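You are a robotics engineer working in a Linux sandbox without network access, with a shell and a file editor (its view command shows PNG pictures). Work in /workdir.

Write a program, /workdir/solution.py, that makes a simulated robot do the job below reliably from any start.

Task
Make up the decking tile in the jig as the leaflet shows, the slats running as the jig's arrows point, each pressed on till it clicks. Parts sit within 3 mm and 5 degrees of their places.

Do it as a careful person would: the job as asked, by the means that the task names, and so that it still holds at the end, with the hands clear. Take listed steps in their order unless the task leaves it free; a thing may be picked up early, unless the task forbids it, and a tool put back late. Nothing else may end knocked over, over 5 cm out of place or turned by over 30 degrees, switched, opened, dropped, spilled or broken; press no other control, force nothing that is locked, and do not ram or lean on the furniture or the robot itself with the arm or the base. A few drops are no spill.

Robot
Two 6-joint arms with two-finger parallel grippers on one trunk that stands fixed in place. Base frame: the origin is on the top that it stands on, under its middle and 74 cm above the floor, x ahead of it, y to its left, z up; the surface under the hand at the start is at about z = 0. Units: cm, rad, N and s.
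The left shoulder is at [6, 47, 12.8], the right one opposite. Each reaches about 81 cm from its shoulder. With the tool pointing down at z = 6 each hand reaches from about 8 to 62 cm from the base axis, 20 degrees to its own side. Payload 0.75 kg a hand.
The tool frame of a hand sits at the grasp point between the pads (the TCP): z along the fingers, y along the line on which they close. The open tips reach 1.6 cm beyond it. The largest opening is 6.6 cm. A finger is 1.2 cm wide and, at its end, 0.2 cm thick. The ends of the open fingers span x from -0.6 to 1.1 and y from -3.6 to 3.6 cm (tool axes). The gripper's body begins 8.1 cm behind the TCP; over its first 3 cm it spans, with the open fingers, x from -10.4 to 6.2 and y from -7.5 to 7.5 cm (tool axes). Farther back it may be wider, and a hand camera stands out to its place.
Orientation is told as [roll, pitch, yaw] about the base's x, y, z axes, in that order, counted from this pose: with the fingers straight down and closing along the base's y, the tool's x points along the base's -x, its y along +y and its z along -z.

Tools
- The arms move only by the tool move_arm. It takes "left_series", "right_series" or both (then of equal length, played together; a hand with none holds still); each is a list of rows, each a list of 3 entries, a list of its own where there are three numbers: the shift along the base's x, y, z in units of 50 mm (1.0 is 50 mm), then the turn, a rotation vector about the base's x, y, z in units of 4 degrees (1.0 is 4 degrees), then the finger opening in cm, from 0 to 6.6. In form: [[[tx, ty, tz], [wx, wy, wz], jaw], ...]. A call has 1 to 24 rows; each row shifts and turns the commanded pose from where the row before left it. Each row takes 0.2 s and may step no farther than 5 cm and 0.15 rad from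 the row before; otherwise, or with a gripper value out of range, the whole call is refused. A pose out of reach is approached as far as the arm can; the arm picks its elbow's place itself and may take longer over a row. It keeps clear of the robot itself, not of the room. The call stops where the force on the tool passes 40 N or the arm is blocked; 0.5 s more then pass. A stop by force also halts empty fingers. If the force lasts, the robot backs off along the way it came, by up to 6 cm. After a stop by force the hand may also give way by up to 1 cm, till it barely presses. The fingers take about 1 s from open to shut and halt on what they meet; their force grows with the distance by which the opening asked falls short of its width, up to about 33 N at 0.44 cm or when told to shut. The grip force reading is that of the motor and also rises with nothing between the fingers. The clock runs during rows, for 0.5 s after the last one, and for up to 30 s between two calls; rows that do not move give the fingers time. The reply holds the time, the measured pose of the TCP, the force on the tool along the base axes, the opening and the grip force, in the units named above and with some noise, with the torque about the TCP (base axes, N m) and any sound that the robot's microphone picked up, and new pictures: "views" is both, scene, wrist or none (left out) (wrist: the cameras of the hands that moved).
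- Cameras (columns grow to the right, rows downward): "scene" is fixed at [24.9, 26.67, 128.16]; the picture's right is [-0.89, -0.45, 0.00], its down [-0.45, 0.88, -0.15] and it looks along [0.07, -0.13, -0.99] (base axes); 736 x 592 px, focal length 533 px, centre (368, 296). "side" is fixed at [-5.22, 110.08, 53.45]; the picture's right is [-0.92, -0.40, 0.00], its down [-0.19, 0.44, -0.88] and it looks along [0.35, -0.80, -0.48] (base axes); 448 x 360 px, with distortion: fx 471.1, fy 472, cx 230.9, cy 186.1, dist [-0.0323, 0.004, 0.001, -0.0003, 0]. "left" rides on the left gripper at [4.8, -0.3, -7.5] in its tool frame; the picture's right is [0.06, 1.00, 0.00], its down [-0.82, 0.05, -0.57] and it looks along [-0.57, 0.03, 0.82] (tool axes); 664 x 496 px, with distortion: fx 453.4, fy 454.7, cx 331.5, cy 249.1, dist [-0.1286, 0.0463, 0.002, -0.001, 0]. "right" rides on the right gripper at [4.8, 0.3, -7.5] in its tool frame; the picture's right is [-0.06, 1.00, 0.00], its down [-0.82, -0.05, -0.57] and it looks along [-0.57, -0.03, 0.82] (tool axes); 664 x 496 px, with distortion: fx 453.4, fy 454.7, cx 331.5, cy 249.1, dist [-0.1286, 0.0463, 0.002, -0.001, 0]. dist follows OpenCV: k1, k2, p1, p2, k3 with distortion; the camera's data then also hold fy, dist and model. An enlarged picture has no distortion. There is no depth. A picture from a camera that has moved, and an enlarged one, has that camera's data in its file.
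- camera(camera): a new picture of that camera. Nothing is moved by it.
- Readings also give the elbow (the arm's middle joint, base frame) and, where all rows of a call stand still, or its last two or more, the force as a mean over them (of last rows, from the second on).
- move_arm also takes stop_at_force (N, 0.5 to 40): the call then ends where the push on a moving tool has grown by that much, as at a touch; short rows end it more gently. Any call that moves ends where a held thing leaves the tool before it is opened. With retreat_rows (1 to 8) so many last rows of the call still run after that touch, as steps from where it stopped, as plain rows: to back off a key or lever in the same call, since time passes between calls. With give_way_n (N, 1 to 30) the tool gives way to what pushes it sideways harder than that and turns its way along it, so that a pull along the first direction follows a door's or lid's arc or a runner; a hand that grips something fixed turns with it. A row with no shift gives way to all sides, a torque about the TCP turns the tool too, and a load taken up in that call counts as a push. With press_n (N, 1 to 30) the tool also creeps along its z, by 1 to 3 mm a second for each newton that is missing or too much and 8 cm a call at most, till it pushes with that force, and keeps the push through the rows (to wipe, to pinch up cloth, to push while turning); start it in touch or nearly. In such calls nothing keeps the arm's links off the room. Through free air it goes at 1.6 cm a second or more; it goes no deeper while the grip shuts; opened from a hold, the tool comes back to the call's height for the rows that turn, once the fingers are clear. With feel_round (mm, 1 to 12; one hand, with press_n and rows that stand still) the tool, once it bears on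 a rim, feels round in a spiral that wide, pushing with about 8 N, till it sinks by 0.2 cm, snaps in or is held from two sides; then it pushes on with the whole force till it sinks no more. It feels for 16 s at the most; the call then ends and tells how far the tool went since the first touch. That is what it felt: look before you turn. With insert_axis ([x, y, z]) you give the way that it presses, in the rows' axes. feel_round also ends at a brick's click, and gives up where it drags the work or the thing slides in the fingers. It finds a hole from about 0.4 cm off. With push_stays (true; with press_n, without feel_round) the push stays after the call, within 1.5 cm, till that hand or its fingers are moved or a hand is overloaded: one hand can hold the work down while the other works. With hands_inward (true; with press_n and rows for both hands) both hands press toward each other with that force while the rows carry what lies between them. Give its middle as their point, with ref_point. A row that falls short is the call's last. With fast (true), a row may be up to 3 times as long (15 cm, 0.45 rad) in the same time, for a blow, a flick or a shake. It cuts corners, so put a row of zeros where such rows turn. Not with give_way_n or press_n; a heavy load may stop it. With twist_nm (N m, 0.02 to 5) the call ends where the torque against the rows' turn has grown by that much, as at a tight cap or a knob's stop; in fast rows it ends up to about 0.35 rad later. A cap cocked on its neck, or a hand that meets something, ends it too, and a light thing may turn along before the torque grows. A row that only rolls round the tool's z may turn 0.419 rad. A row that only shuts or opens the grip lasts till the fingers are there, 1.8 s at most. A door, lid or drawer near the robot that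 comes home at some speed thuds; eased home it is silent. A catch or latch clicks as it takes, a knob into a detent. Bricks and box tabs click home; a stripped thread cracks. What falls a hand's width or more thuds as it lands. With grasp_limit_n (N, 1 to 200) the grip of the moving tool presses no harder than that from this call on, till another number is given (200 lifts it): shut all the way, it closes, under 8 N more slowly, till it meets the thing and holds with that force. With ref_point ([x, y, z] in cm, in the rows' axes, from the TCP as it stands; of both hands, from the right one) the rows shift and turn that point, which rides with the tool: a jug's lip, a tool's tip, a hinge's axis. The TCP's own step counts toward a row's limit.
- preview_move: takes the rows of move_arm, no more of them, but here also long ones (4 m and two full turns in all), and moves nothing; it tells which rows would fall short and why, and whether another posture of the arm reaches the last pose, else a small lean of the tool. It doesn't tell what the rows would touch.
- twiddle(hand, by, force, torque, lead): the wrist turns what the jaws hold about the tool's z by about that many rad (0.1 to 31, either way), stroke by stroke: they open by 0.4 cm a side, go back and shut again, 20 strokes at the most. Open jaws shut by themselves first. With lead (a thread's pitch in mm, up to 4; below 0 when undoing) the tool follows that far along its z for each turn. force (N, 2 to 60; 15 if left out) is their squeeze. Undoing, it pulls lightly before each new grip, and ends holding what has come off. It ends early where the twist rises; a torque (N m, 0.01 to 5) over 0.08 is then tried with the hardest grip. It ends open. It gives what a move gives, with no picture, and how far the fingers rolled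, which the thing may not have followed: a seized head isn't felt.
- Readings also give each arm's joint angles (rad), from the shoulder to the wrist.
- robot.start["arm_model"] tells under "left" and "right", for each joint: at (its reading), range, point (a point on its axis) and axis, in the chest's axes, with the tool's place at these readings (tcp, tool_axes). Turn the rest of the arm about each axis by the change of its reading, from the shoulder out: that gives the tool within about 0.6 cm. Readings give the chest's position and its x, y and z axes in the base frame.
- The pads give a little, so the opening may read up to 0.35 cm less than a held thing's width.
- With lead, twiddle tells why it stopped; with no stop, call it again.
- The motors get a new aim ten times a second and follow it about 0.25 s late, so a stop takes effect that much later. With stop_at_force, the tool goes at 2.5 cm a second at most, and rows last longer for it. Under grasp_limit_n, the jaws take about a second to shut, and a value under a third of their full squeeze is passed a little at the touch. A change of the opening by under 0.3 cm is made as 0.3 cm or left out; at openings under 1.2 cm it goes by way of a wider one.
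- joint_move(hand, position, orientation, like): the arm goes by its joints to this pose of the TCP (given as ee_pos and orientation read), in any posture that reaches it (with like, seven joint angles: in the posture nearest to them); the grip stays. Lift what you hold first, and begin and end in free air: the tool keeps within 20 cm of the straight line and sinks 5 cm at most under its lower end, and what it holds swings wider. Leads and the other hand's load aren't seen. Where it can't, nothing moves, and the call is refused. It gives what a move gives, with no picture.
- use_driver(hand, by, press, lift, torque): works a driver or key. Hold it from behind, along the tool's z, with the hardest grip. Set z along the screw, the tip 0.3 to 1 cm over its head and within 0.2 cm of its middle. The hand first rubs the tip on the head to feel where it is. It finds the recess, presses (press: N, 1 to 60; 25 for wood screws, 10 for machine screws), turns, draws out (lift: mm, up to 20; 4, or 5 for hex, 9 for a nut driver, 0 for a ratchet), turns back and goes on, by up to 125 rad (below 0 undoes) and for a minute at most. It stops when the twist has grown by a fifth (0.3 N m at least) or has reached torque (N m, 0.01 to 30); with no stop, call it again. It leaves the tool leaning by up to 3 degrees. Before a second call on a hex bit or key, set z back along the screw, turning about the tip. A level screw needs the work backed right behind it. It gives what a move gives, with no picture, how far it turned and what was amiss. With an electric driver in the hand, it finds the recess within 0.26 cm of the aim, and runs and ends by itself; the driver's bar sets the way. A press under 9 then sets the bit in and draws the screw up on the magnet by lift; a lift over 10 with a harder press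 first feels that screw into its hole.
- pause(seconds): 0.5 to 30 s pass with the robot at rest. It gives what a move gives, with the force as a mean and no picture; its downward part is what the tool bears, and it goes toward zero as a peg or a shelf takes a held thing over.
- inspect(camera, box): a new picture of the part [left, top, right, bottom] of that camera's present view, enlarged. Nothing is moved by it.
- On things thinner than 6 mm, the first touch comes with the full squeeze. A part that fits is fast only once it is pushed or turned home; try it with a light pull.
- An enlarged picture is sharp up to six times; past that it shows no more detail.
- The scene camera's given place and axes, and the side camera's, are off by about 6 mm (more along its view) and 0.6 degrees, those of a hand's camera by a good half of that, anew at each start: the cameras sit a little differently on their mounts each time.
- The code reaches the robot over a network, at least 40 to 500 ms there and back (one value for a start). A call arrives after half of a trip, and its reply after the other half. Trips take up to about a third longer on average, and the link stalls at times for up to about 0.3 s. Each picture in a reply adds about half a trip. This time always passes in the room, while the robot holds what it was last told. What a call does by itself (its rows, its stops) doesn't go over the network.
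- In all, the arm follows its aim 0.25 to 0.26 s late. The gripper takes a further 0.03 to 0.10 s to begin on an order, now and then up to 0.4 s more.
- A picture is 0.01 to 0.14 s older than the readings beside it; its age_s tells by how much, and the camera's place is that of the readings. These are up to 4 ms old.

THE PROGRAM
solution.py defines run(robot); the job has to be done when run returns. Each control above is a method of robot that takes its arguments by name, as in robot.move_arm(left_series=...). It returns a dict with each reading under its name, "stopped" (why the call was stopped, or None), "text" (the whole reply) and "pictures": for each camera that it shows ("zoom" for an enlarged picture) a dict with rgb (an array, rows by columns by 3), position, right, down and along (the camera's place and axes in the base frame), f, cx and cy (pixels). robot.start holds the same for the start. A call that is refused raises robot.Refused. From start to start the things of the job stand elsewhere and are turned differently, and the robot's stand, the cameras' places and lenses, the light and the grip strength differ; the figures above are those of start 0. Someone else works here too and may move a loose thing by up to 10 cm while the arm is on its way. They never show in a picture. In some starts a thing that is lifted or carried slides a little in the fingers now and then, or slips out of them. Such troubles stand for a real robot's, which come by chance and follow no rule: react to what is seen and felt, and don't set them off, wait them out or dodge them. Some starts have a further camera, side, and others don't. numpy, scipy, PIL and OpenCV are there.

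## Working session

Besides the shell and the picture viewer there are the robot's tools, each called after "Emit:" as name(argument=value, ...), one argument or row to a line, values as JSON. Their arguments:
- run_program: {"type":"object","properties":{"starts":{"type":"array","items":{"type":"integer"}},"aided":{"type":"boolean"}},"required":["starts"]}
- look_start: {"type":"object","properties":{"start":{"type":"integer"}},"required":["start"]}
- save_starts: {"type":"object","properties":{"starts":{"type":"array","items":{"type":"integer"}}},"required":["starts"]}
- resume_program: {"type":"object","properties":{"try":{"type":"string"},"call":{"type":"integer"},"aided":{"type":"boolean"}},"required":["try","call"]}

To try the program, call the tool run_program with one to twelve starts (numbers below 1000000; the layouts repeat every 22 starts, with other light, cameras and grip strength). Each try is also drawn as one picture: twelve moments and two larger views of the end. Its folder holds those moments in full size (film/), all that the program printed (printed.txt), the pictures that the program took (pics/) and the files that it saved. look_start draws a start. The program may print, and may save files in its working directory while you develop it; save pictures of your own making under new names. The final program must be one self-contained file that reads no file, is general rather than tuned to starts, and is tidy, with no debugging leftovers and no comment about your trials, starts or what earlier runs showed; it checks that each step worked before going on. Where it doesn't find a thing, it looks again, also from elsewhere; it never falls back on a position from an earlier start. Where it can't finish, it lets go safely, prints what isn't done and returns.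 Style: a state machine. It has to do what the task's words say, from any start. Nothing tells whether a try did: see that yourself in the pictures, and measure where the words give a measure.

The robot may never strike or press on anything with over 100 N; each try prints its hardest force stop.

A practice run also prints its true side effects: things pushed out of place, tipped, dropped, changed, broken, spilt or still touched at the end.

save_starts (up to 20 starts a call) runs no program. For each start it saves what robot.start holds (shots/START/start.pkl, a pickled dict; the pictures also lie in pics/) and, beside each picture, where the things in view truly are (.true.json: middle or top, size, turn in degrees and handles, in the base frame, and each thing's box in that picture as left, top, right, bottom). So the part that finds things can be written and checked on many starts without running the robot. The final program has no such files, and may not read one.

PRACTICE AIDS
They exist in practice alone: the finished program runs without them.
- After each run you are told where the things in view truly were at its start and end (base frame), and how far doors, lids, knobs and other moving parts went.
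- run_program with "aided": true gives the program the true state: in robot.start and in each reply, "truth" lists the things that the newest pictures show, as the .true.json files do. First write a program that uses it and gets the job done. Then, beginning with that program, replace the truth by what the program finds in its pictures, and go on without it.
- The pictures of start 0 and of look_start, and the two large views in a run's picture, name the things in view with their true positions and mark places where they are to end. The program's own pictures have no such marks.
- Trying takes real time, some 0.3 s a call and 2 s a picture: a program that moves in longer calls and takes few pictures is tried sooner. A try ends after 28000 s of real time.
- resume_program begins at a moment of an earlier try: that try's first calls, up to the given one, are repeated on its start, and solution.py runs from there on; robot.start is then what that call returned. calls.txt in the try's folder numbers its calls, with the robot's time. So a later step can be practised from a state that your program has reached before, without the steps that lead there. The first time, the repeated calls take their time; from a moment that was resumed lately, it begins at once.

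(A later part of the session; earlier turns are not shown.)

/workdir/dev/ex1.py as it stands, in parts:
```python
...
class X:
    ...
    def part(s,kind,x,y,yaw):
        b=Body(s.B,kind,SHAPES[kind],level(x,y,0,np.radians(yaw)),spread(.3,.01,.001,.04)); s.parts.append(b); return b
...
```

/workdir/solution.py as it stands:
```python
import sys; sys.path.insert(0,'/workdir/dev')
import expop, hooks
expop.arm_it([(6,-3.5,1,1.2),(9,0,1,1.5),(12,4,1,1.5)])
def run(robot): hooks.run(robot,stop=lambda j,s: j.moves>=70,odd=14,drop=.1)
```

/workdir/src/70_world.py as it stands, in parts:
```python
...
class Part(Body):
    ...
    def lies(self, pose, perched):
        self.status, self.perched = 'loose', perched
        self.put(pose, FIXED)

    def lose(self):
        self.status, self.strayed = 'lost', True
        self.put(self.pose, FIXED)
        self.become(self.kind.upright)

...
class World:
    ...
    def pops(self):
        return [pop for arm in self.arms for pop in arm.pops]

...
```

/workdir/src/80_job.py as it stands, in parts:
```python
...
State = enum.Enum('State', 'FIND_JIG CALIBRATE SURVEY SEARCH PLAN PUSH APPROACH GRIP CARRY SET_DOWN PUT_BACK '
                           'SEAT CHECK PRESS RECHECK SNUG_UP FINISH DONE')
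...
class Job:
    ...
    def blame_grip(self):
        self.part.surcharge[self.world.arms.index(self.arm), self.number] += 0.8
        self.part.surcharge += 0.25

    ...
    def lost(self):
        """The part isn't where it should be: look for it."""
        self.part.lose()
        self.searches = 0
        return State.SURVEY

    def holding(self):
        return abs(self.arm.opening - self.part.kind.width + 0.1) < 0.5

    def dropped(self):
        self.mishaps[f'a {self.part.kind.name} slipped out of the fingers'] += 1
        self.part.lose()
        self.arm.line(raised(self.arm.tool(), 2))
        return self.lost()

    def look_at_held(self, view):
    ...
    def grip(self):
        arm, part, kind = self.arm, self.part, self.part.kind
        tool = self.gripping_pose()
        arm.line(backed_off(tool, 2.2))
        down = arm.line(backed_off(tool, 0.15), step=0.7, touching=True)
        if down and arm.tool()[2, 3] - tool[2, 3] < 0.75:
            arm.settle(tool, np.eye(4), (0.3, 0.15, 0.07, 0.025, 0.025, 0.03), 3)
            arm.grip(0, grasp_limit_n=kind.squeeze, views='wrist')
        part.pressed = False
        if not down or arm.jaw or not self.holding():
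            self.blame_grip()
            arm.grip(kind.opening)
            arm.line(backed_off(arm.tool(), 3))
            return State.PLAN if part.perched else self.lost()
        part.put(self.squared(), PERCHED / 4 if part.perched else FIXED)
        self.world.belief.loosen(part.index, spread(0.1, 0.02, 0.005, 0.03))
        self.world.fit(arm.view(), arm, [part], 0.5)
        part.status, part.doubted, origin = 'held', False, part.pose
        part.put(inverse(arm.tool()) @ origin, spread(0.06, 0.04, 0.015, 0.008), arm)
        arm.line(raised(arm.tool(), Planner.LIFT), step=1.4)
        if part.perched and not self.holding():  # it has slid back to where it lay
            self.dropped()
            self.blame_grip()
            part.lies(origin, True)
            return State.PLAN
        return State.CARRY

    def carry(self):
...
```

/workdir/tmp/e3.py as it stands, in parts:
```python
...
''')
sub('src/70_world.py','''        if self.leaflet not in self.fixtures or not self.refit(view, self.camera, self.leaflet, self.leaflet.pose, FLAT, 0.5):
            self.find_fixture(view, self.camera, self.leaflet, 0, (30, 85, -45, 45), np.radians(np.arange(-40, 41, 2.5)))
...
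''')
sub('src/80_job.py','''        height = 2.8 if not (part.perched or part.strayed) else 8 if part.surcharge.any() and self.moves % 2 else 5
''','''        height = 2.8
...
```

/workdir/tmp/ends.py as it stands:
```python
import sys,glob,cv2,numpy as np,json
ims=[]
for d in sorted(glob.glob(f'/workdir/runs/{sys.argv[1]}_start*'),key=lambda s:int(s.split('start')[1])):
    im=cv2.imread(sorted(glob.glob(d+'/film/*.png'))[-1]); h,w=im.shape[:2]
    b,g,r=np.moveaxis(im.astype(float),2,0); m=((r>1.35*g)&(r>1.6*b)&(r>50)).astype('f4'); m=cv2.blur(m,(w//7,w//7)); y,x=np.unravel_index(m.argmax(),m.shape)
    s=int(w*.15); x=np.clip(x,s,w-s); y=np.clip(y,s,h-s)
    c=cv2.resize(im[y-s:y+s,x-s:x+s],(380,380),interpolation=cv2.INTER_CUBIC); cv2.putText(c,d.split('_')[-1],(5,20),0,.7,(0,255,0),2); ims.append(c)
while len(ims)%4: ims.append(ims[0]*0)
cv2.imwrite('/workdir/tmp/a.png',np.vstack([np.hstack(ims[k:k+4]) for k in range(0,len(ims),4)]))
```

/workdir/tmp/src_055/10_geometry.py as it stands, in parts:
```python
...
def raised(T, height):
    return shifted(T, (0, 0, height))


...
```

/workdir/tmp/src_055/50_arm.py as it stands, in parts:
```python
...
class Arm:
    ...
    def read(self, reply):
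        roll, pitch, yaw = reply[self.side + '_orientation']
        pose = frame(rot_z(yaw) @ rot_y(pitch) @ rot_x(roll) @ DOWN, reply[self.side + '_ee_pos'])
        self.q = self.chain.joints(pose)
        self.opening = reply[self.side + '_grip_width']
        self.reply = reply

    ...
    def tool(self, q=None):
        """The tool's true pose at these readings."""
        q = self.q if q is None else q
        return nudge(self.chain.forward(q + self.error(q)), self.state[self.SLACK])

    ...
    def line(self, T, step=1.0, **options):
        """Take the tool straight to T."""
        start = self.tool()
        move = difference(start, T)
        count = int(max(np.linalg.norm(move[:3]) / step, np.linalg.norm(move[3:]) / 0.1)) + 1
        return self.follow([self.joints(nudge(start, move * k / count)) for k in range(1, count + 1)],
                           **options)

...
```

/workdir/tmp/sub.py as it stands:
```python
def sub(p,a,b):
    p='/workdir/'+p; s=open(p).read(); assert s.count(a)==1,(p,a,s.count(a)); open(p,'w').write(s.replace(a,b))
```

```bash
cd /workdir/tmp && cat > e.py <<'E'
from sub import sub
A,W,J='src/50_arm.py','src/70_world.py','src/80_job.py'
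sub(J,"""        part.status, part.doubted, origin = 'held', False, part.pose
""","""        part.status, origin = 'held', part.pose
""")
sub(J,"""        if part.perched and not self.holding():  # it has slid back to where it lay
            self.dropped()
            self.blame_grip()
            part.lies(origin, True)
            return State.PLAN
        return State.CARRY
""","""        if part.perched and not self.holding():
            self.blame_grip()
            return self.dropped(origin)
        part.doubted = False
        return State.CARRY
""")
sub(J,"""    def dropped(self):
        self.mishaps[f'a {self.part.kind.name} slipped out of the fingers'] += 1
        self.part.lose()
        self.arm.line(raised(self.arm.tool(), 2))
        return self.lost()
""",'''    def dropped(self, origin=None):
        """The part has slipped out of the fingers; if that was at the first lift, it is back at its origin."""
        self.mishaps[f'a {self.part.kind.name} slipped out of the fingers'] += 1
        self.part.lies(self.part.pose if origin is None else origin, True)
        self.arm.line(raised(self.arm.tool(), 2))
        return self.lost() if origin is None else State.PLAN
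''')
E
python e.py; cd ..; awk 'length>120{print FILENAME": "FNR}' src/*.py; diff -r tmp/src_048 src; python dev/build.py; python -m pyflakes solution.py 2>&1 | head; wc -l solution.py; cp solution.py tmp/solution_057.py; cp -r src tmp/src_057
```

```text
diff -r tmp/src_048/50_arm.py src/50_arm.py
90a91
>         self.clicks = 0  # slats heard to click on, less those heard to come loose
139a141
>             self.clicks += sounds.count('snap') - sounds.count('pop')
diff -r tmp/src_048/70_world.py src/70_world.py
20a21,22
>         self.doubted = False  # it has clicked, but may have come loose since
>         self.withstood = 0  # how many pops had been heard when it was last doubted
67a70,72
>     def cluttered(self):
>         return any(part.perched for part in self.having('loose'))
> 
149,155c154,156
<         if place.base is self.jig:
<             part.status = 'seated'
<             part.put(place.pose, FIXED)
<         else:
<             part.status = 'clicked'
<             part.put(place.pose, FIXED)
<             place.base.shape = place.base.shape.joined(part.shape, place.offset)
---
>         part.status = 'seated' if place.base is self.jig else 'clicked'
>         part.put(place.pose, FIXED)
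>         self.join_slats()
158a160,186
> 
>     def reopen(self, slat):
>         """Count a slat as not yet fitted, since it may have come loose."""
>         self.places.append(slat.place)
>         slat.doubted, slat.withstood = True, len(self.pops())
>         slat.lies(slat.place.pose, True)
>         self.join_slats()
> 
>     def join_slats(self):
>         """A mat and the slats that have clicked on to it are one body."""
>         for part in self.having('seated'):
>             part.shape = part.kind.shape
>         for slat in self.having('clicked'):
>             slat.place.base.shape = slat.place.base.shape.joined(slat.shape, slat.place.offset)
> 
>     def pops(self):
>         return [pop for arm in self.arms for pop in arm.pops]
> 
>     def loosened(self):
>         """How many of the fitted slats have come loose again, going by the sounds."""
>         return len(self.having('clicked')) - sum(arm.clicks for arm in self.arms)
> 
>     def suspects(self):
>         """The slats that may be among those, the likeliest first."""
>         pops = self.pops()
>         slats = [slat for slat in self.having('clicked') if self.loosened() > 0 and slat.withstood < len(pops)]
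>         return sorted(slats, key=lambda slat: [apart(slat.pose, pop) for pop in pops[::-1]])
diff -r tmp/src_048/80_job.py src/80_job.py
5c5
<                            'SEAT CHECK PRESS SNUG_UP FIRM_UP FINISH DONE')
---
>                            'SEAT CHECK PRESS RECHECK SNUG_UP FINISH DONE')
93c93,94
<     def dropped(self):
---
>     def dropped(self, origin=None):
>         """The part has slipped out of the fingers; if that was at the first lift, it is back at its origin."""
95c96
<         self.part.lose()
---
>         self.part.lies(self.part.pose if origin is None else origin, True)
97c98
<         return self.lost()
---
>         return self.lost() if origin is None else State.PLAN
255a257,258
>         if world.suspects() and not world.having('lost') and not world.cluttered():
>             return State.RECHECK
268,269c271
<         in_the_way = any(part.perched for part in world.having('loose'))
<         return State.SEARCH if world.having('lost') and not self.searches and not in_the_way else State.PLAN
---
>         return State.SEARCH if world.having('lost') and not self.searches and not world.cluttered() else State.PLAN
379,380c381,382
<         part.status = 'held'
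<         part.put(inverse(arm.tool()) @ part.pose, spread(0.06, 0.04, 0.015, 0.008), arm)
---
>         part.status, origin = 'held', part.pose
>         part.put(inverse(arm.tool()) @ origin, spread(0.06, 0.04, 0.015, 0.008), arm)
381a384,387
>         if part.perched and not self.holding():
>             self.blame_grip()
>             return self.dropped(origin)
>         part.doubted = False
449,450c455,458
<         """Press the slat on till it clicks; if it doesn't, it is taken up again."""
<         if not self.press_on(self.place, (26, 30, 30)):
---
>         """Press the slat on till it clicks; if it doesn't, and never has, it is taken up again."""
>         if self.part.doubted:
>             self.press_on(self.place, (26,))
>         elif not self.press_on(self.place, (26, 29, 29)):
456a465,472
>     def recheck(self):
>         """A slat was heard to come loose: the likeliest one is looked at, and pressed on or fitted afresh."""
>         self.world.reopen(self.world.suspects()[0])
>         self.world.forget_play()
>         for arm in self.world.arms:
>             arm.clicked = False
>         return State.PLAN
> 
471,479c487
<         return State.FIRM_UP
< 
<     def firm_up(self):
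<         """Press once more on the slats near which something was heard to come loose."""
<         pops = [pop for arm in self.world.arms for pop in arm.pops]
<         for part in self.world.having('clicked'):
<             if any(apart(part.pose, pop) < 10 for pop in pops):
<                 self.press_on(part.place, (28,))
<         return State.FINISH
---
>         return State.SURVEY if self.world.suspects() else State.FINISH
488a497,498
>         elif self.world.loosened() > 0:
>             print(f'Not done: of the slats, {self.world.loosened()} came loose and did not click on again.')
490a501,502
>         if self.world.pops():
>             self.mishaps['something was heard to come loose'] = len(self.world.pops())
python3.13: No module named pyflakes
2119 solution.py
```

```bash
cd /workdir/tmp && cat > e.py <<'E'
from sub import sub
sub('src/70_world.py',"""        slat.doubted, slat.withstood = True, len(self.pops())
""","""        slat.doubted, slat.withstood, slat.surcharge = True, len(self.pops()), 0 * slat.surcharge
""")
E
python e.py; cd ..; python dev/build.py; python -c "import ast;ast.parse(open('solution.py').read())"; cp solution.py tmp/solution_057.py; rm -r tmp/src_057; cp -r src tmp/src_057; head -30 solution.py
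```

```text
"""Makes up a decking tile in its jig: the joiner, the four mats, the pale slats, then the dark ones.

The scene camera finds the parts. The hands' cameras measure them closely, by fitting models of their
edges, and from the same fits the arms learn where they truly are. A part that no one arm can take to
its place is passed on by way of the table, and one that is out of reach is pushed nearer first.
The state machine, Job, is at the end of the file.
"""

import collections
import enum
import itertools

import cv2
import numpy as np

# ---------------------------------------------------------------- geometry (cm, rad)

DOWN = np.diag([-1.0, 1.0, -1.0])  # tool axes with the fingers straight down


def rot_x(a):
    c, s = np.cos(a), np.sin(a)
    return np.array([[1, 0, 0], [0, c, -s], [0, s, c]])


def rot_y(a):
    c, s = np.cos(a), np.sin(a)
    return np.array([[c, 0, s], [0, 1, 0], [-s, 0, c]])
```

Emit:
run_program(
  starts=[264,265,268,269,270,272,275,278,281,282,283,285],
)

```text
start 264: the program ran to its end; ended at 1239 s after 532 calls; force stops 0; side effects: none; picture: runs/057_start264/film.png
truly, at the start (base frame, cm): corner joiner middle [36.5, 43.6, 0.9], turned -63.0 degrees; tile mat middle [34.1, 58.9, 1.1], turned 76.0 degrees; tile mat middle [16.4, 27.3, 1.1], turned -120.0 degrees; tile mat middle [41.3, 31.1, 1.1], turned 5.0 degrees; tile mat middle [60.2, 47.6, 1.1], turned 56.0 degrees; dark slat middle [25.5, -12.3, 0.9], turned -87.0 degrees; pale slat middle [5.0, -24.4, 0.9], turned -135.0 degrees; dark slat middle [41.1, -32.9, 0.9], turned 91.0 degrees; dark slat middle [68.3, -15.6, 0.9], turned 32.0 degrees; pale slat middle [51.8, -11.8, 0.9], turned -96.0 degrees; dark slat middle [24.0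, -26.9, 0.9], turned -71.0 degrees; dark slat middle [33.1, -13.1, 0.9], turned 78.0 degrees; pale slat middle [44.4, -12.2, 0.9], turned -103.0 degrees; dark slat middle [10.1, -5.7, 0.9], turned 66.0 degrees; dark slat middle [71.7, -31.8, 0.9], turned -54.0 degrees; pale slat middle [17.8, 9.5, 0.9], turned 88.0 degrees
truly, at the end (base frame, cm): corner joiner middle [37.5, 10.0, 1.8], turned -91.0 degrees; tile mat middle [31.2, 16.3, 2.5], turned 90.0 degrees; tile mat middle [31.1, 3.7, 2.5], turned 180.0 degrees; tile mat middle [43.9, 16.3, 2.5], turned 0.0 degrees; tile mat middle [43.8, 3.7, 2.5], turned 90.0 degrees; dark slat middle [39.7, 3.7, 3.8], turned -90.0 degrees; pale slat middle [43.9, 16.3, 3.8], turned 0.0 degrees; dark slat middle [35.3, 16.3, 3.8], turned 90.0 degrees; dark slat middle [47.9, 3.6, 3.8], turned 90.0 degrees; pale slat middle [43.8, 3.7, 3.8], turned -90.0 degrees; dark slat middle [31.1, -0.4, 3.8], turned 0.0 degrees; dark slat middle [27.1, 16.3, 3.8], turned 90.0 degrees; pale slat middle [31.1, 3.7, 3.8], turned 180.0 degrees; dark slat middle [43.9, 20.4, 3.8], turned -180.0 degrees; dark slat middle [43.9, 12.2, 3.8], turned 0.0 degrees; pale slat middle [31.2, 16.3, 3.8], turned 90.0 degrees
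The tile is made up, and every slat has clicked.

start 265: the program ran to its end; ended at 1395 s after 549 calls; force stops 0; side effects: none; picture: runs/057_start265/film.png
truly, at the start (base frame, cm): corner joiner middle [57.5, 32.7, 0.9], turned -170.0 degrees; tile mat middle [23.7, 54.9, 1.1], turned -56.0 degrees; tile mat middle [15.1, 29.5, 1.1], turned -140.0 degrees; tile mat middle [38.5, 33.4, 1.1], turned -76.0 degrees; tile mat middle [43.6, 49.0, 1.1], turned -91.0 degrees; dark slat middle [13.6, -2.8, 0.9], turned -114.0 degrees; pale slat middle [17.4, -19.5, 0.9], turned -118.0 degrees; dark slat middle [30.7, -28.3, 0.9], turned 58.0 degrees; dark slat middle [72.0, -33.1, 0.9], turned 91.0 degrees; pale slat middle [48.9, -10.5, 0.9], turned -101.0 degrees; dark slat middle [4.6, -25.6, 0.9], turned 53.0 degrees; dark slat middle [28.3, -12.8, 0.9], turned -104.0 degrees; pale slat middle [42.1, -11.9, 0.9], turned -93.0 degrees; dark slat middle [41.3, -33.6, 0.9], turned -111.0 degrees; dark slat middle [55.9, -27.5, 0.9], turned -79.0 degrees; pale slat middle [35.3, -13.8, 0.9], turned -87.0 degrees
truly, at the end (base frame, cm): corner joiner middle [37.5, 10.0, 1.8], turned 179.0 degrees; tile mat middle [31.2, 16.3, 2.5], turned -90.0 degrees; tile mat middle [31.2, 3.7, 2.5], turned 180.0 degrees; tile mat middle [43.8, 3.7, 2.5], turned -90.0 degrees; tile mat middle [43.9, 16.3, 2.5], turned 180.0 degrees; dark slat middle [47.9, 3.6, 3.8], turned -90.0 degrees; pale slat middle [43.9, 16.3, 3.8], turned 0.0 degrees; dark slat middle [35.3, 16.3, 3.8], turned 90.0 degrees; dark slat middle [43.9, 20.4, 3.8], turned 0.0 degrees; pale slat middle [31.2, 3.7, 3.8], turned 180.0 degrees; dark slat middle [43.9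, 12.2, 3.8], turned 0.0 degrees; dark slat middle [31.2, -0.4, 3.8], turned 180.0 degrees; pale slat middle [31.2, 16.3, 3.8], turned -90.0 degrees; dark slat middle [31.2, 7.8, 3.8], turned 180.0 degrees; dark slat middle [27.1, 16.3, 3.8], turned -90.0 degrees; pale slat middle [43.8, 3.7, 3.8], turned -90.0 degrees
The tile is made up, and every slat has clicked.

start 268: the program ran to its end; ended at 1333 s after 543 calls; force stops 0; side effects: none; picture: runs/057_start268/film.png
truly, at the start (base frame, cm): corner joiner middle [57.2, 42.5, 0.9], turned 105.0 degrees; tile mat middle [24.7, 59.5, 1.1], turned 116.0 degrees; tile mat middle [21.2, 32.2, 1.1], turned 174.0 degrees; tile mat middle [44.0, 35.1, 1.1], turned -23.0 degrees; tile mat middle [61.0, 56.0, 1.1], turned -46.0 degrees; dark slat middle [12.3, -4.2, 0.9], turned -178.0 degrees; pale slat middle [33.2, -29.6, 0.9], turned -107.0 degrees; dark slat middle [3.9, -17.0, 0.9], turned 100.0 degrees; dark slat middle [54.5, -8.1, 0.9], turned -90.0 degrees; pale slat middle [44.7, -13.0, 0.9], turned -112.0 degrees; dark slat middle [19.3, -26.8, 0.9], turned -54.0 degrees; dark slat middle [28.7, -11.2, 0.9], turned -103.0 degrees; pale slat middle [73.4, -21.4, 0.9], turned 121.0 degrees; dark slat middle [41.6, -33.5, 0.9], turned -87.0 degrees; dark slat middle [58.4, -29.3, 0.9], turned -115.0 degrees; pale slat middle [36.9, -15.6, 0.9], turned -87.0 degrees
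truly, at the end (base frame, cm): corner joiner middle [37.5, 10.0, 1.8], turned 89.0 degrees; tile mat middle [31.1, 3.7, 2.5], turned 180.0 degrees; tile mat middle [43.9, 16.3, 2.5], turned 180.0 degrees; tile mat middle [31.2, 16.3, 2.5], turned -90.0 degrees; tile mat middle [43.8, 3.6, 2.5], turned -90.0 degrees; dark slat middle [31.2, 7.8, 3.8], turned 180.0 degrees; pale slat middle [31.2, 16.3, 3.8], turned -90.0 degrees; dark slat middle [47.9, 3.6, 3.8], turned -90.0 degrees; dark slat middle [43.9, 20.4, 3.8], turned 0.0 degrees; pale slat middle [43.8, 3.6, 3.8], turned -90.0 degrees; dark slat middle [31.1, -0.4, 3.8], turned 0.0 degrees; dark slat middle [27.1, 16.3, 3.8], turned -90.0 degrees; pale slat middle [43.9, 16.3, 3.8], turned 0.0 degrees; dark slat middle [43.9, 12.2, 3.8], turned 0.0 degrees; dark slat middle [39.7, 3.7, 3.8], turned -90.0 degrees; pale slat middle [31.1, 3.7, 3.8], turned 0.0 degrees
The tile is made up, and every slat has clicked.

start 269: the program ran to its end; ended at 1325 s after 560 calls; force stops 0; side effects: none; picture: runs/057_start269/film.png
truly, at the start (base frame, cm): corner joiner middle [54.1, 39.8, 0.9], turned -62.0 degrees; tile mat middle [32.2, 50.8, 1.1], turned 10.0 degrees; tile mat middle [23.2, 30.9, 1.1], turned -71.0 degrees; tile mat middle [41.2, 31.6, 1.1], turned -83.0 degrees; tile mat middle [55.0, 52.0, 1.1], turned 101.0 degrees; dark slat middle [18.3, 4.9, 0.9], turned -56.0 degrees; pale slat middle [31.6, -22.4, 0.9], turned -96.0 degrees; dark slat middle [13.3, -25.3, 0.9], turned -100.0 degrees; dark slat middle [56.5, -13.7, 0.9], turned -97.0 degrees; pale slat middle [50.4, -15.2, 0.9], turned -87.0 degrees; dark slat middle [23.6, -25.6, 0.9], turned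 -69.0 degrees; dark slat middle [22.4, -36.6, 0.9], turned 171.0 degrees; pale slat middle [55.5, 1.4, 0.9], turned 90.0 degrees; dark slat middle [40.6, -18.6, 0.9], turned -103.0 degrees; dark slat middle [60.7, -36.5, 0.9], turned 151.0 degrees; pale slat middle [41.8, -33.6, 0.9], turned 102.0 degrees
truly, at the end (base frame, cm): corner joiner middle [37.5, 10.0, 1.8], turned -90.0 degrees; tile mat middle [31.2, 3.6, 2.5], turned 0.0 degrees; tile mat middle [43.9, 16.3, 2.5], turned 0.0 degrees; tile mat middle [43.9, 3.8, 2.5], turned -90.0 degrees; tile mat middle [31.2, 16.2, 2.5], turned 90.0 degrees; dark slat middle [27.1, 16.2, 3.8], turned -90.0 degrees; pale slat middle [43.9, 16.3, 3.8], turned 0.0 degrees; dark slat middle [31.2, -0.5, 3.8], turned 0.0 degrees; dark slat middle [43.9, 20.4, 3.8], turned 0.0 degrees; pale slat middle [31.2, 3.6, 3.8], turned 180.0 degrees; dark slat middle [43.9, 12.2, 3.8], turned 0.0 degrees; dark slat middle [39.8, 3.8, 3.8], turned 90.0 degrees; pale slat middle [31.2, 16.2, 3.8], turned 90.0 degrees; dark slat middle [35.3, 16.2, 3.8], turned -90.0 degrees; dark slat middle [31.2, 7.7, 3.8], turned -180.0 degrees; pale slat middle [43.9, 3.8, 3.8], turned 90.0 degrees
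The tile is made up, and every slat has clicked.
On the way: a pale slat did not go into its place (1 x).

start 270: the program ran to its end; ended at 1321 s after 571 calls; force stops 0; side effects: none; picture: runs/057_start270/film.png
truly, at the start (base frame, cm): corner joiner middle [64.2, 38.8, 0.9], turned 145.0 degrees; tile mat middle [27.0, 58.0, 1.1], turned 5.0 degrees; tile mat middle [15.0, 21.1, 1.1], turned 35.0 degrees; tile mat middle [49.3, 34.2, 1.1], turned -10.0 degrees; tile mat middle [55.1, 54.4, 1.1], turned 25.0 degrees; dark slat middle [14.3, -1.9, 0.9], turned 46.0 degrees; pale slat middle [33.8, -36.5, 0.9], turned 120.0 degrees; dark slat middle [65.7, -24.7, 0.9], turned 120.0 degrees; dark slat middle [55.6, -12.7, 0.9], turned -100.0 degrees; pale slat middle [48.9, -12.1, 0.9], turned -91.0 degrees; dark slat middle [23.1, -28.3, 0.9], turned -77.0 degrees; dark slat middle [11.9, -19.6, 0.9], turned 54.0 degrees; pale slat middle [42.0, -14.4, 0.9], turned -103.0 degrees; dark slat middle [42.8, -32.4, 0.9], turned -89.0 degrees; dark slat middle [49.7, -45.0, 0.9], turned 8.0 degrees; pale slat middle [26.4, -12.1, 0.9], turned 105.0 degrees
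truly, at the end (base frame, cm): corner joiner middle [37.5, 10.0, 1.8], turned -180.0 degrees; tile mat middle [31.2, 3.8, 2.5], turned 0.0 degrees; tile mat middle [43.8, 3.7, 2.5], turned -90.0 degrees; tile mat middle [31.1, 16.4, 2.5], turned -90.0 degrees; tile mat middle [43.8, 16.3, 2.5], turned 0.0 degrees; dark slat middle [31.2, 7.9, 3.8], turned 0.0 degrees; pale slat middle [31.1, 16.4, 3.8], turned 90.0 degrees; dark slat middle [47.9, 3.7, 3.8], turned 90.0 degrees; dark slat middle [43.8, 12.2, 3.8], turned 0.0 degrees; pale slat middle [43.8, 3.7, 3.8], turned -90.0 degrees; dark slat middle [31.1, -0.3, 3.8], turned 0.0 degrees; dark slat middle [43.9, 20.4, 3.8], turned 0.0 degrees; pale slat middle [43.8, 16.3, 3.8], turned 0.0 degrees; dark slat middle [39.7, 3.7, 3.8], turned 90.0 degrees; dark slat middle [35.2, 16.4, 3.8], turned 90.0 degrees; pale slat middle [31.2, 3.8, 3.8], turned 180.0 degrees
The tile is made up, and every slat has clicked.
On the way: a dark slat did not go into its place (1 x).

start 272: the program ran to its end; ended at 1313 s after 553 calls; force stops 0; side effects: none; picture: runs/057_start272/film.png
truly, at the start (base frame, cm): corner joiner middle [50.7, 39.4, 0.9], turned -54.0 degrees; tile mat middle [26.8, 53.7, 1.1], turned 177.0 degrees; tile mat middle [13.4, 26.6, 1.1], turned -109.0 degrees; tile mat middle [38.2, 30.6, 1.1], turned 86.0 degrees; tile mat middle [56.3, 53.2, 1.1], turned -112.0 degrees; dark slat middle [17.7, -11.5, 0.9], turned 51.0 degrees; pale slat middle [29.0, -25.4, 0.9], turned -91.0 degrees; dark slat middle [39.4, -27.3, 0.9], turned -115.0 degrees; dark slat middle [55.5, -13.5, 0.9], turned -92.0 degrees; pale slat middle [63.6, -18.9, 0.9], turned 120.0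 degrees; dark slat middle [17.7, -27.5, 0.9], turned -151.0 degrees; dark slat middle [13.2, 7.1, 0.9], turned 154.0 degrees; pale slat middle [45.3, -12.3, 0.9], turned 156.0 degrees; dark slat middle [36.1, -42.5, 0.9], turned -32.0 degrees; dark slat middle [65.1, -33.9, 0.9], turned -25.0 degrees; pale slat middle [30.5, -7.9, 0.9], turned 2.0 degrees
truly, at the end (base frame, cm): corner joiner middle [37.5, 10.0, 1.8], turned -90.0 degrees; tile mat middle [43.9, 16.3, 2.5], turned 180.0 degrees; tile mat middle [31.2, 3.7, 2.5], turned -180.0 degrees; tile mat middle [43.8, 3.6, 2.5], turned 90.0 degrees; tile mat middle [31.1, 16.4, 2.5], turned -90.0 degrees; dark slat middle [27.0, 16.4, 3.8], turned 90.0 degrees; pale slat middle [31.1, 16.4, 3.8], turned -90.0 degrees; dark slat middle [35.2, 16.3, 3.8], turned -90.0 degrees; dark slat middle [47.9, 3.7, 3.8], turned -90.0 degrees; pale slat middle [43.9, 16.3, 3.8], turned 180.0 degrees; dark slat middle [31.2, -0.4, 3.8], turned -180.0 degrees; dark slat middle [31.1, 7.8, 3.8], turned -180.0 degrees; pale slat middle [31.2, 3.7, 3.8], turned -180.0 degrees; dark slat middle [43.8, 12.2, 3.8], turned 0.0 degrees; dark slat middle [43.9, 20.4, 3.8], turned 180.0 degrees; pale slat middle [43.8, 3.6, 3.8], turned 90.0 degrees
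The tile is made up, and every slat has clicked.
On the way: a joiner slipped out of the fingers (1 x), a dark slat slipped out of the fingers (1 x).

start 275: the program ran to its end; ended at 1250 s after 513 calls; force stops 0; side effects: none; picture: runs/057_start275/film.png
truly, at the start (base frame, cm): corner joiner middle [42.2, 45.4, 0.9], turned 15.0 degrees; tile mat middle [25.1, 40.9, 1.1], turned 87.0 degrees; tile mat middle [21.2, 20.7, 1.1], turned -95.0 degrees; tile mat middle [36.1, 25.7, 1.1], turned -89.0 degrees; tile mat middle [69.1, 26.1, 1.1], turned 24.0 degrees; dark slat middle [5.7, -24.6, 0.9], turned 123.0 degrees; pale slat middle [20.6, -34.6, 0.9], turned -112.0 degrees; dark slat middle [31.6, -36.4, 0.9], turned -66.0 degrees; dark slat middle [51.8, -22.6, 0.9], turned 129.0 degrees; pale slat middle [55.2, 13.0, 0.9], turned -83.0 degrees; dark slat middle [21.4, -20.3, 0.9], turned -51.0 degrees; dark slat middle [13.8, -5.4, 0.9], turned -76.0 degrees; pale slat middle [41.7, -23.7, 0.9], turned -92.0 degrees; dark slat middle [41.8, -40.7, 0.9], turned -81.0 degrees; dark slat middle [63.8, -44.4, 0.9], turned -179.0 degrees; pale slat middle [34.0, -21.1, 0.9], turned 79.0 degrees
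truly, at the end (base frame, cm): corner joiner middle [37.5, 0.0, 1.8], turned 89.0 degrees; tile mat middle [43.8, 6.2, 2.5], turned 0.0 degrees; tile mat middle [31.1, 6.4, 2.5], turned -90.0 degrees; tile mat middle [31.2, -6.3, 2.5], turned 180.0 degrees; tile mat middle [43.7, -6.4, 2.5], turned 90.0 degrees; dark slat middle [43.8, 2.1, 3.8], turned 0.0 degrees; pale slat middle [31.1, 6.4, 3.8], turned 90.0 degrees; dark slat middle [39.6, -6.4, 3.8], turned -90.0 degrees; dark slat middle [27.0, 6.4, 3.8], turned -90.0 degrees; pale slat middle [43.8, 6.2, 3.8], turned 0.0 degrees; dark slat middle [31.1, -10.4, 3.8], turned 0.0 degrees; dark slat middle [43.9, 10.3, 3.8], turned 0.0 degrees; pale slat middle [43.7, -6.4, 3.8], turned 90.0 degrees; dark slat middle [31.2, -2.2, 3.8], turned 0.0 degrees; dark slat middle [35.2, 6.4, 3.8], turned -90.0 degrees; pale slat middle [31.2, -6.3, 3.8], turned 0.0 degrees
The tile is made up, and every slat has clicked.
On the way: a mat slipped out of the fingers (1 x), a dark slat slipped out of the fingers (3 x).

start 278: the program ran to its end; ended at 1202 s after 505 calls; force stops 0; side effects: none; picture: runs/057_start278/film.png
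truly, at the start (base frame, cm): corner joiner middle [58.9, 24.0, 0.9], turned 50.0 degrees; tile mat middle [16.3, 31.6, 1.1], turned 55.0 degrees; tile mat middle [16.0, 12.8, 1.1], turned -64.0 degrees; tile mat middle [49.3, 10.1, 1.1], turned 178.0 degrees; tile mat middle [37.6, 26.7, 1.1], turned 70.0 degrees; dark slat middle [12.6, -13.9, 0.9], turned -39.0 degrees; pale slat middle [29.5, -46.2, 0.9], turned -166.0 degrees; dark slat middle [39.0, -59.5, 0.9], turned -115.0 degrees; dark slat middle [64.3, -36.0, 0.9], turned 8.0 degrees; pale slat middle [53.2, -32.6, 0.9], turned -86.0 degrees; dark slat middle [19.8, -58.1, 0.9], turned -37.0 degrees; dark slat middle [21.0, -29.9, 0.9], turned -74.0 degrees; pale slat middle [42.9, -31.1, 0.9], turned -88.0 degrees; dark slat middle [51.5, -49.0, 0.9], turned -177.0 degrees; dark slat middle [67.9, -47.0, 0.9], turned -106.0 degrees; pale slat middle [29.3, -34.6, 0.9], turned -82.0 degrees
truly, at the end (base frame, cm): corner joiner middle [37.5, -10.0, 1.8], turned -90.0 degrees; tile mat middle [43.8, -16.4, 2.5], turned 90.0 degrees; tile mat middle [31.2, -16.3, 2.5], turned 0.0 degrees; tile mat middle [43.9, -3.7, 2.5], turned 180.0 degrees; tile mat middle [31.2, -3.8, 2.5], turned 90.0 degrees; dark slat middle [35.3, -3.8, 3.8], turned -90.0 degrees; pale slat middle [43.9, -3.7, 3.8], turned 0.0 degrees; dark slat middle [47.9, -16.4, 3.8], turned -90.0 degrees; dark slat middle [43.9, -7.8, 3.8], turned 0.0 degrees; pale slat middle [43.8, -16.4, 3.8], turned -90.0 degrees; dark slat middle [27.1, -3.8, 3.8], turned -90.0 degrees; dark slat middle [39.7, -16.3, 3.8], turned -90.0 degrees; pale slat middle [31.2, -16.3, 3.8], turned 0.0 degrees; dark slat middle [31.2, -20.4, 3.8], turned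 -180.0 degrees; dark slat middle [43.9, 0.4, 3.8], turned 180.0 degrees; pale slat middle [31.2, -3.8, 3.8], turned -90.0 degrees
The tile is made up, and every slat has clicked.

start 281: the program ran to its end; ended at 1262 s after 478 calls; force stops 0; side effects: none; picture: runs/057_start281/film.png
truly, at the start (base frame, cm): corner joiner middle [53.6, 22.1, 0.9], turned 96.0 degrees; tile mat middle [29.3, 46.9, 1.1], turned -134.0 degrees; tile mat middle [25.5, 21.3, 1.1], turned 76.0 degrees; tile mat middle [41.8, 21.8, 1.1], turned -97.0 degrees; tile mat middle [63.3, 37.6, 1.1], turned -137.0 degrees; dark slat middle [23.6, -22.2, 0.9], turned -92.0 degrees; pale slat middle [16.7, -14.8, 0.9], turned 105.0 degrees; dark slat middle [33.1, -36.5, 0.9], turned 43.0 degrees; dark slat middle [62.8, -26.1, 0.9], turned -4.0 degrees; pale slat middle [50.2, -23.2, 0.9], turned 82.0 degrees; dark slat middle [13.8, -29.6, 0.9], turned -36.0 degrees; dark slat middle [29.4, -23.4, 0.9], turned -92.0 degrees; pale slat middle [66.8, -37.2, 0.9], turned 78.0 degrees; dark slat middle [42.8, -35.7, 0.9], turned -88.0 degrees; dark slat middle [57.5, -38.9, 0.9], turned -100.0 degrees; pale slat middle [42.2, -20.9, 0.9], turned -80.0 degrees
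truly, at the end (base frame, cm): corner joiner middle [37.5, 0.0, 1.8], turned 91.0 degrees; tile mat middle [31.1, 6.2, 2.5], turned -90.0 degrees; tile mat middle [31.2, -6.3, 2.5], turned 0.0 degrees; tile mat middle [43.8, 6.3, 2.5], turned 180.0 degrees; tile mat middle [43.9, -6.3, 2.5], turned -90.0 degrees; dark slat middle [43.8, 2.2, 3.8], turned 180.0 degrees; pale slat middle [31.1, 6.2, 3.8], turned 90.0 degrees; dark slat middle [31.2, -2.2, 3.8], turned 0.0 degrees; dark slat middle [48.0, -6.3, 3.8], turned 90.0 degrees; pale slat middle [43.9, -6.3, 3.8], turned -90.0 degrees; dark slat middle [35.2, 6.2, 3.8], turned -90.0 degrees; dark slat middle [27.0, 6.2, 3.8], turned 90.0 degrees; pale slat middle [43.8, 6.3, 3.8], turned 180.0 degrees; dark slat middle [43.8, 10.4, 3.8], turned 0.0 degrees; dark slat middle [31.2, -10.4, 3.8], turned 180.0 degrees; pale slat middle [31.2, -6.3, 3.8], turned 0.0 degrees
The tile is made up, and every slat has clicked.

start 282: the program ran to its end; ended at 1290 s after 530 calls; force stops 0; side effects: none; picture: runs/057_start282/film.png
truly, at the start (base frame, cm): corner joiner middle [61.9, 27.8, 0.9], turned 71.0 degrees; tile mat middle [25.8, 40.5, 1.1], turned -171.0 degrees; tile mat middle [20.1, 14.4, 1.1], turned 15.0 degrees; tile mat middle [39.8, 16.5, 1.1], turned -93.0 degrees; tile mat middle [50.7, 43.3, 1.1], turned 179.0 degrees; dark slat middle [2.9, -27.4, 0.9], turned 68.0 degrees; pale slat middle [29.8, -41.2, 0.9], turned 95.0 degrees; dark slat middle [36.8, -42.5, 0.9], turned -87.0 degrees; dark slat middle [55.3, -24.4, 0.9], turned -88.0 degrees; pale slat middle [48.6, -26.8, 0.9], turned -91.0 degrees; dark slat middle [23.9, -54.6, 0.9], turned -150.0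 degrees; dark slat middle [15.6, -3.0, 0.9], turned -86.0 degrees; pale slat middle [42.2, -28.0, 0.9], turned -89.0 degrees; dark slat middle [70.6, -41.8, 0.9], turned -78.0 degrees; dark slat middle [57.6, -46.9, 0.9], turned -59.0 degrees; pale slat middle [16.9, -18.0, 0.9], turned 117.0 degrees
truly, at the end (base frame, cm): corner joiner middle [37.5, -5.0, 1.8], turned -1.0 degrees; tile mat middle [43.9, 1.2, 2.5], turned 180.0 degrees; tile mat middle [31.2, -11.2, 2.5], turned 0.0 degrees; tile mat middle [43.8, -11.3, 2.5], turned -90.0 degrees; tile mat middle [31.2, 1.3, 2.5], turned 90.0 degrees; dark slat middle [43.9, 5.3, 3.8], turned -180.0 degrees; pale slat middle [43.9, 1.2, 3.8], turned 0.0 degrees; dark slat middle [39.7, -11.3, 3.8], turned -90.0 degrees; dark slat middle [35.3, 1.3, 3.8], turned -90.0 degrees; pale slat middle [31.2, -11.2, 3.8], turned -180.0 degrees; dark slat middle [47.9, -11.3, 3.8], turned 90.0 degrees; dark slat middle [27.1, 1.3, 3.8], turned -90.0 degrees; pale slat middle [43.8, -11.3, 3.8], turned -90.0 degrees; dark slat middle [43.9, -2.9, 3.8], turned 0.0 degrees; dark slat middle [31.1, -7.1, 3.8], turned 0.0 degrees; pale slat middle [31.2, 1.3, 3.8], turned 90.0 degrees
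The tile is made up, and every slat has clicked.

start 283: the program ran to its end; ended at 1313 s after 566 calls; force stops 1, the hardest at 43 N; side effects: none; picture: runs/057_start283/film.png
truly, at the start (base frame, cm): corner joiner middle [51.7, 37.6, 0.9], turned 0.0 degrees; tile mat middle [23.0, 54.7, 1.1], turned -139.0 degrees; tile mat middle [-0.5, 25.9, 1.1], turned 53.0 degrees; tile mat middle [25.8, 35.5, 1.1], turned -86.0 degrees; tile mat middle [48.9, 50.4, 1.1], turned 8.0 degrees; dark slat middle [3.2, -11.8, 0.9], turned -2.0 degrees; pale slat middle [19.1, -33.3, 0.9], turned -98.0 degrees; dark slat middle [25.2, -28.1, 0.9], turned -92.0 degrees; dark slat middle [61.5, -28.0, 0.9], turned 90.0 degrees; pale slat middle [36.0, -12.5, 0.9], turned -106.0 degrees; dark slat middle [-2.2, -23.6, 0.9], turned -75.0 degrees; dark slat middle [16.2, -10.7, 0.9], turned -74.0 degrees; pale slat middle [49.6, -22.4, 0.9], turned -2.0 degrees; dark slat middle [32.4, -29.0, 0.9], turned -99.0 degrees; dark slat middle [53.5, -32.2, 0.9], turned -92.0 degrees; pale slat middle [29.0, -10.5, 0.9], turned -88.0 degrees
truly, at the end (base frame, cm): corner joiner middle [27.5, 10.0, 1.8], turned 0.0 degrees; tile mat middle [21.2, 16.3, 2.5], turned -90.0 degrees; tile mat middle [21.2, 3.7, 2.5], turned 180.0 degrees; tile mat middle [33.9, 3.6, 2.5], turned -90.0 degrees; tile mat middle [33.9, 16.3, 2.5], turned 0.0 degrees; dark slat middle [33.9, 12.2, 3.8], turned -180.0 degrees; pale slat middle [33.9, 16.3, 3.8], turned 0.0 degrees; dark slat middle [21.2, 7.8, 3.8], turned 180.0 degrees; dark slat middle [17.1, 16.3, 3.8], turned 90.0 degrees; pale slat middle [33.9, 3.6, 3.8], turned 90.0 degrees; dark slat middle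 [33.9, 20.4, 3.8], turned -180.0 degrees; dark slat middle [29.8, 3.7, 3.8], turned -90.0 degrees; pale slat middle [21.2, 16.3, 3.8], turned 90.0 degrees; dark slat middle [21.2, -0.4, 3.8], turned 180.0 degrees; dark slat middle [25.3, 16.3, 3.8], turned -90.0 degrees; pale slat middle [21.2, 3.7, 3.8], turned 180.0 degrees
The tile is made up, and every slat has clicked.
On the way: a mat slipped out of the fingers (1 x), a dark slat slipped out of the fingers (1 x).

start 285: the program ran to its end; ended at 1161 s after 484 calls; force stops 0; side effects: none; picture: runs/057_start285/film.png
truly, at the start (base frame, cm): corner joiner middle [51.7, 8.6, 0.9], turned -75.0 degrees; tile mat middle [18.8, 30.9, 1.1], turned -165.0 degrees; tile mat middle [21.4, 12.6, 1.1], turned 144.0 degrees; tile mat middle [39.3, 12.1, 1.1], turned -106.0 degrees; tile mat middle [56.4, 25.4, 1.1], turned -107.0 degrees; dark slat middle [25.9, -34.9, 0.9], turned 10.0 degrees; pale slat middle [29.9, -49.9, 0.9], turned -92.0 degrees; dark slat middle [36.5, -47.7, 0.9], turned -95.0 degrees; dark slat middle [71.7, -46.5, 0.9], turned -70.0 degrees; pale slat middle [52.0, -31.1, 0.9], turned -105.0 degrees; dark slat middle [22.8, -51.1, 0.9], turned -83.0 degrees; dark slat middle [13.3, -27.3, 0.9], turned -100.0 degrees; pale slat middle [43.5, -31.2, 0.9], turned -95.0 degrees; dark slat middle [42.3, -48.7, 0.9], turned -92.0 degrees; dark slat middle [60.0, -46.8, 0.9], turned 47.0 degrees; pale slat middle [36.8, -32.7, 0.9], turned -81.0 degrees
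truly, at the end (base frame, cm): corner joiner middle [37.5, -10.0, 1.8], turned -180.0 degrees; tile mat middle [31.2, -3.7, 2.5], turned 90.0 degrees; tile mat middle [43.9, -3.6, 2.5], turned 180.0 degrees; tile mat middle [31.2, -16.4, 2.5], turned 180.0 degrees; tile mat middle [43.9, -16.4, 2.5], turned 90.0 degrees; dark slat middle [31.1, -20.5, 3.8], turned 0.0 degrees; pale slat middle [43.9, -3.6, 3.8], turned 0.0 degrees; dark slat middle [39.8, -16.3, 3.8], turned -90.0 degrees; dark slat middle [43.9, 0.5, 3.8], turned 0.0 degrees; pale slat middle [31.2, -16.4, 3.8], turned 180.0 degrees; dark slat middle [43.9, -7.7, 3.8], turned 180.0 degrees; dark slat middle [27.1, -3.8, 3.8], turned -90.0 degrees; pale slat middle [43.9, -16.4, 3.8], turned -90.0 degrees; dark slat middle [48.0, -16.4, 3.8], turned -90.0 degrees; dark slat middle [31.2, -12.3, 3.8], turned 0.0 degrees; pale slat middle [31.2, -3.7, 3.8], turned -90.0 degrees
The tile is made up, and every slat has clicked.
On the way: a mat slipped out of the fingers (2 x).
```

```bash
cd /workdir; python tmp/ends.py 057; cmp solution.py tmp/solution_057.py && echo same
```

```text
same
```

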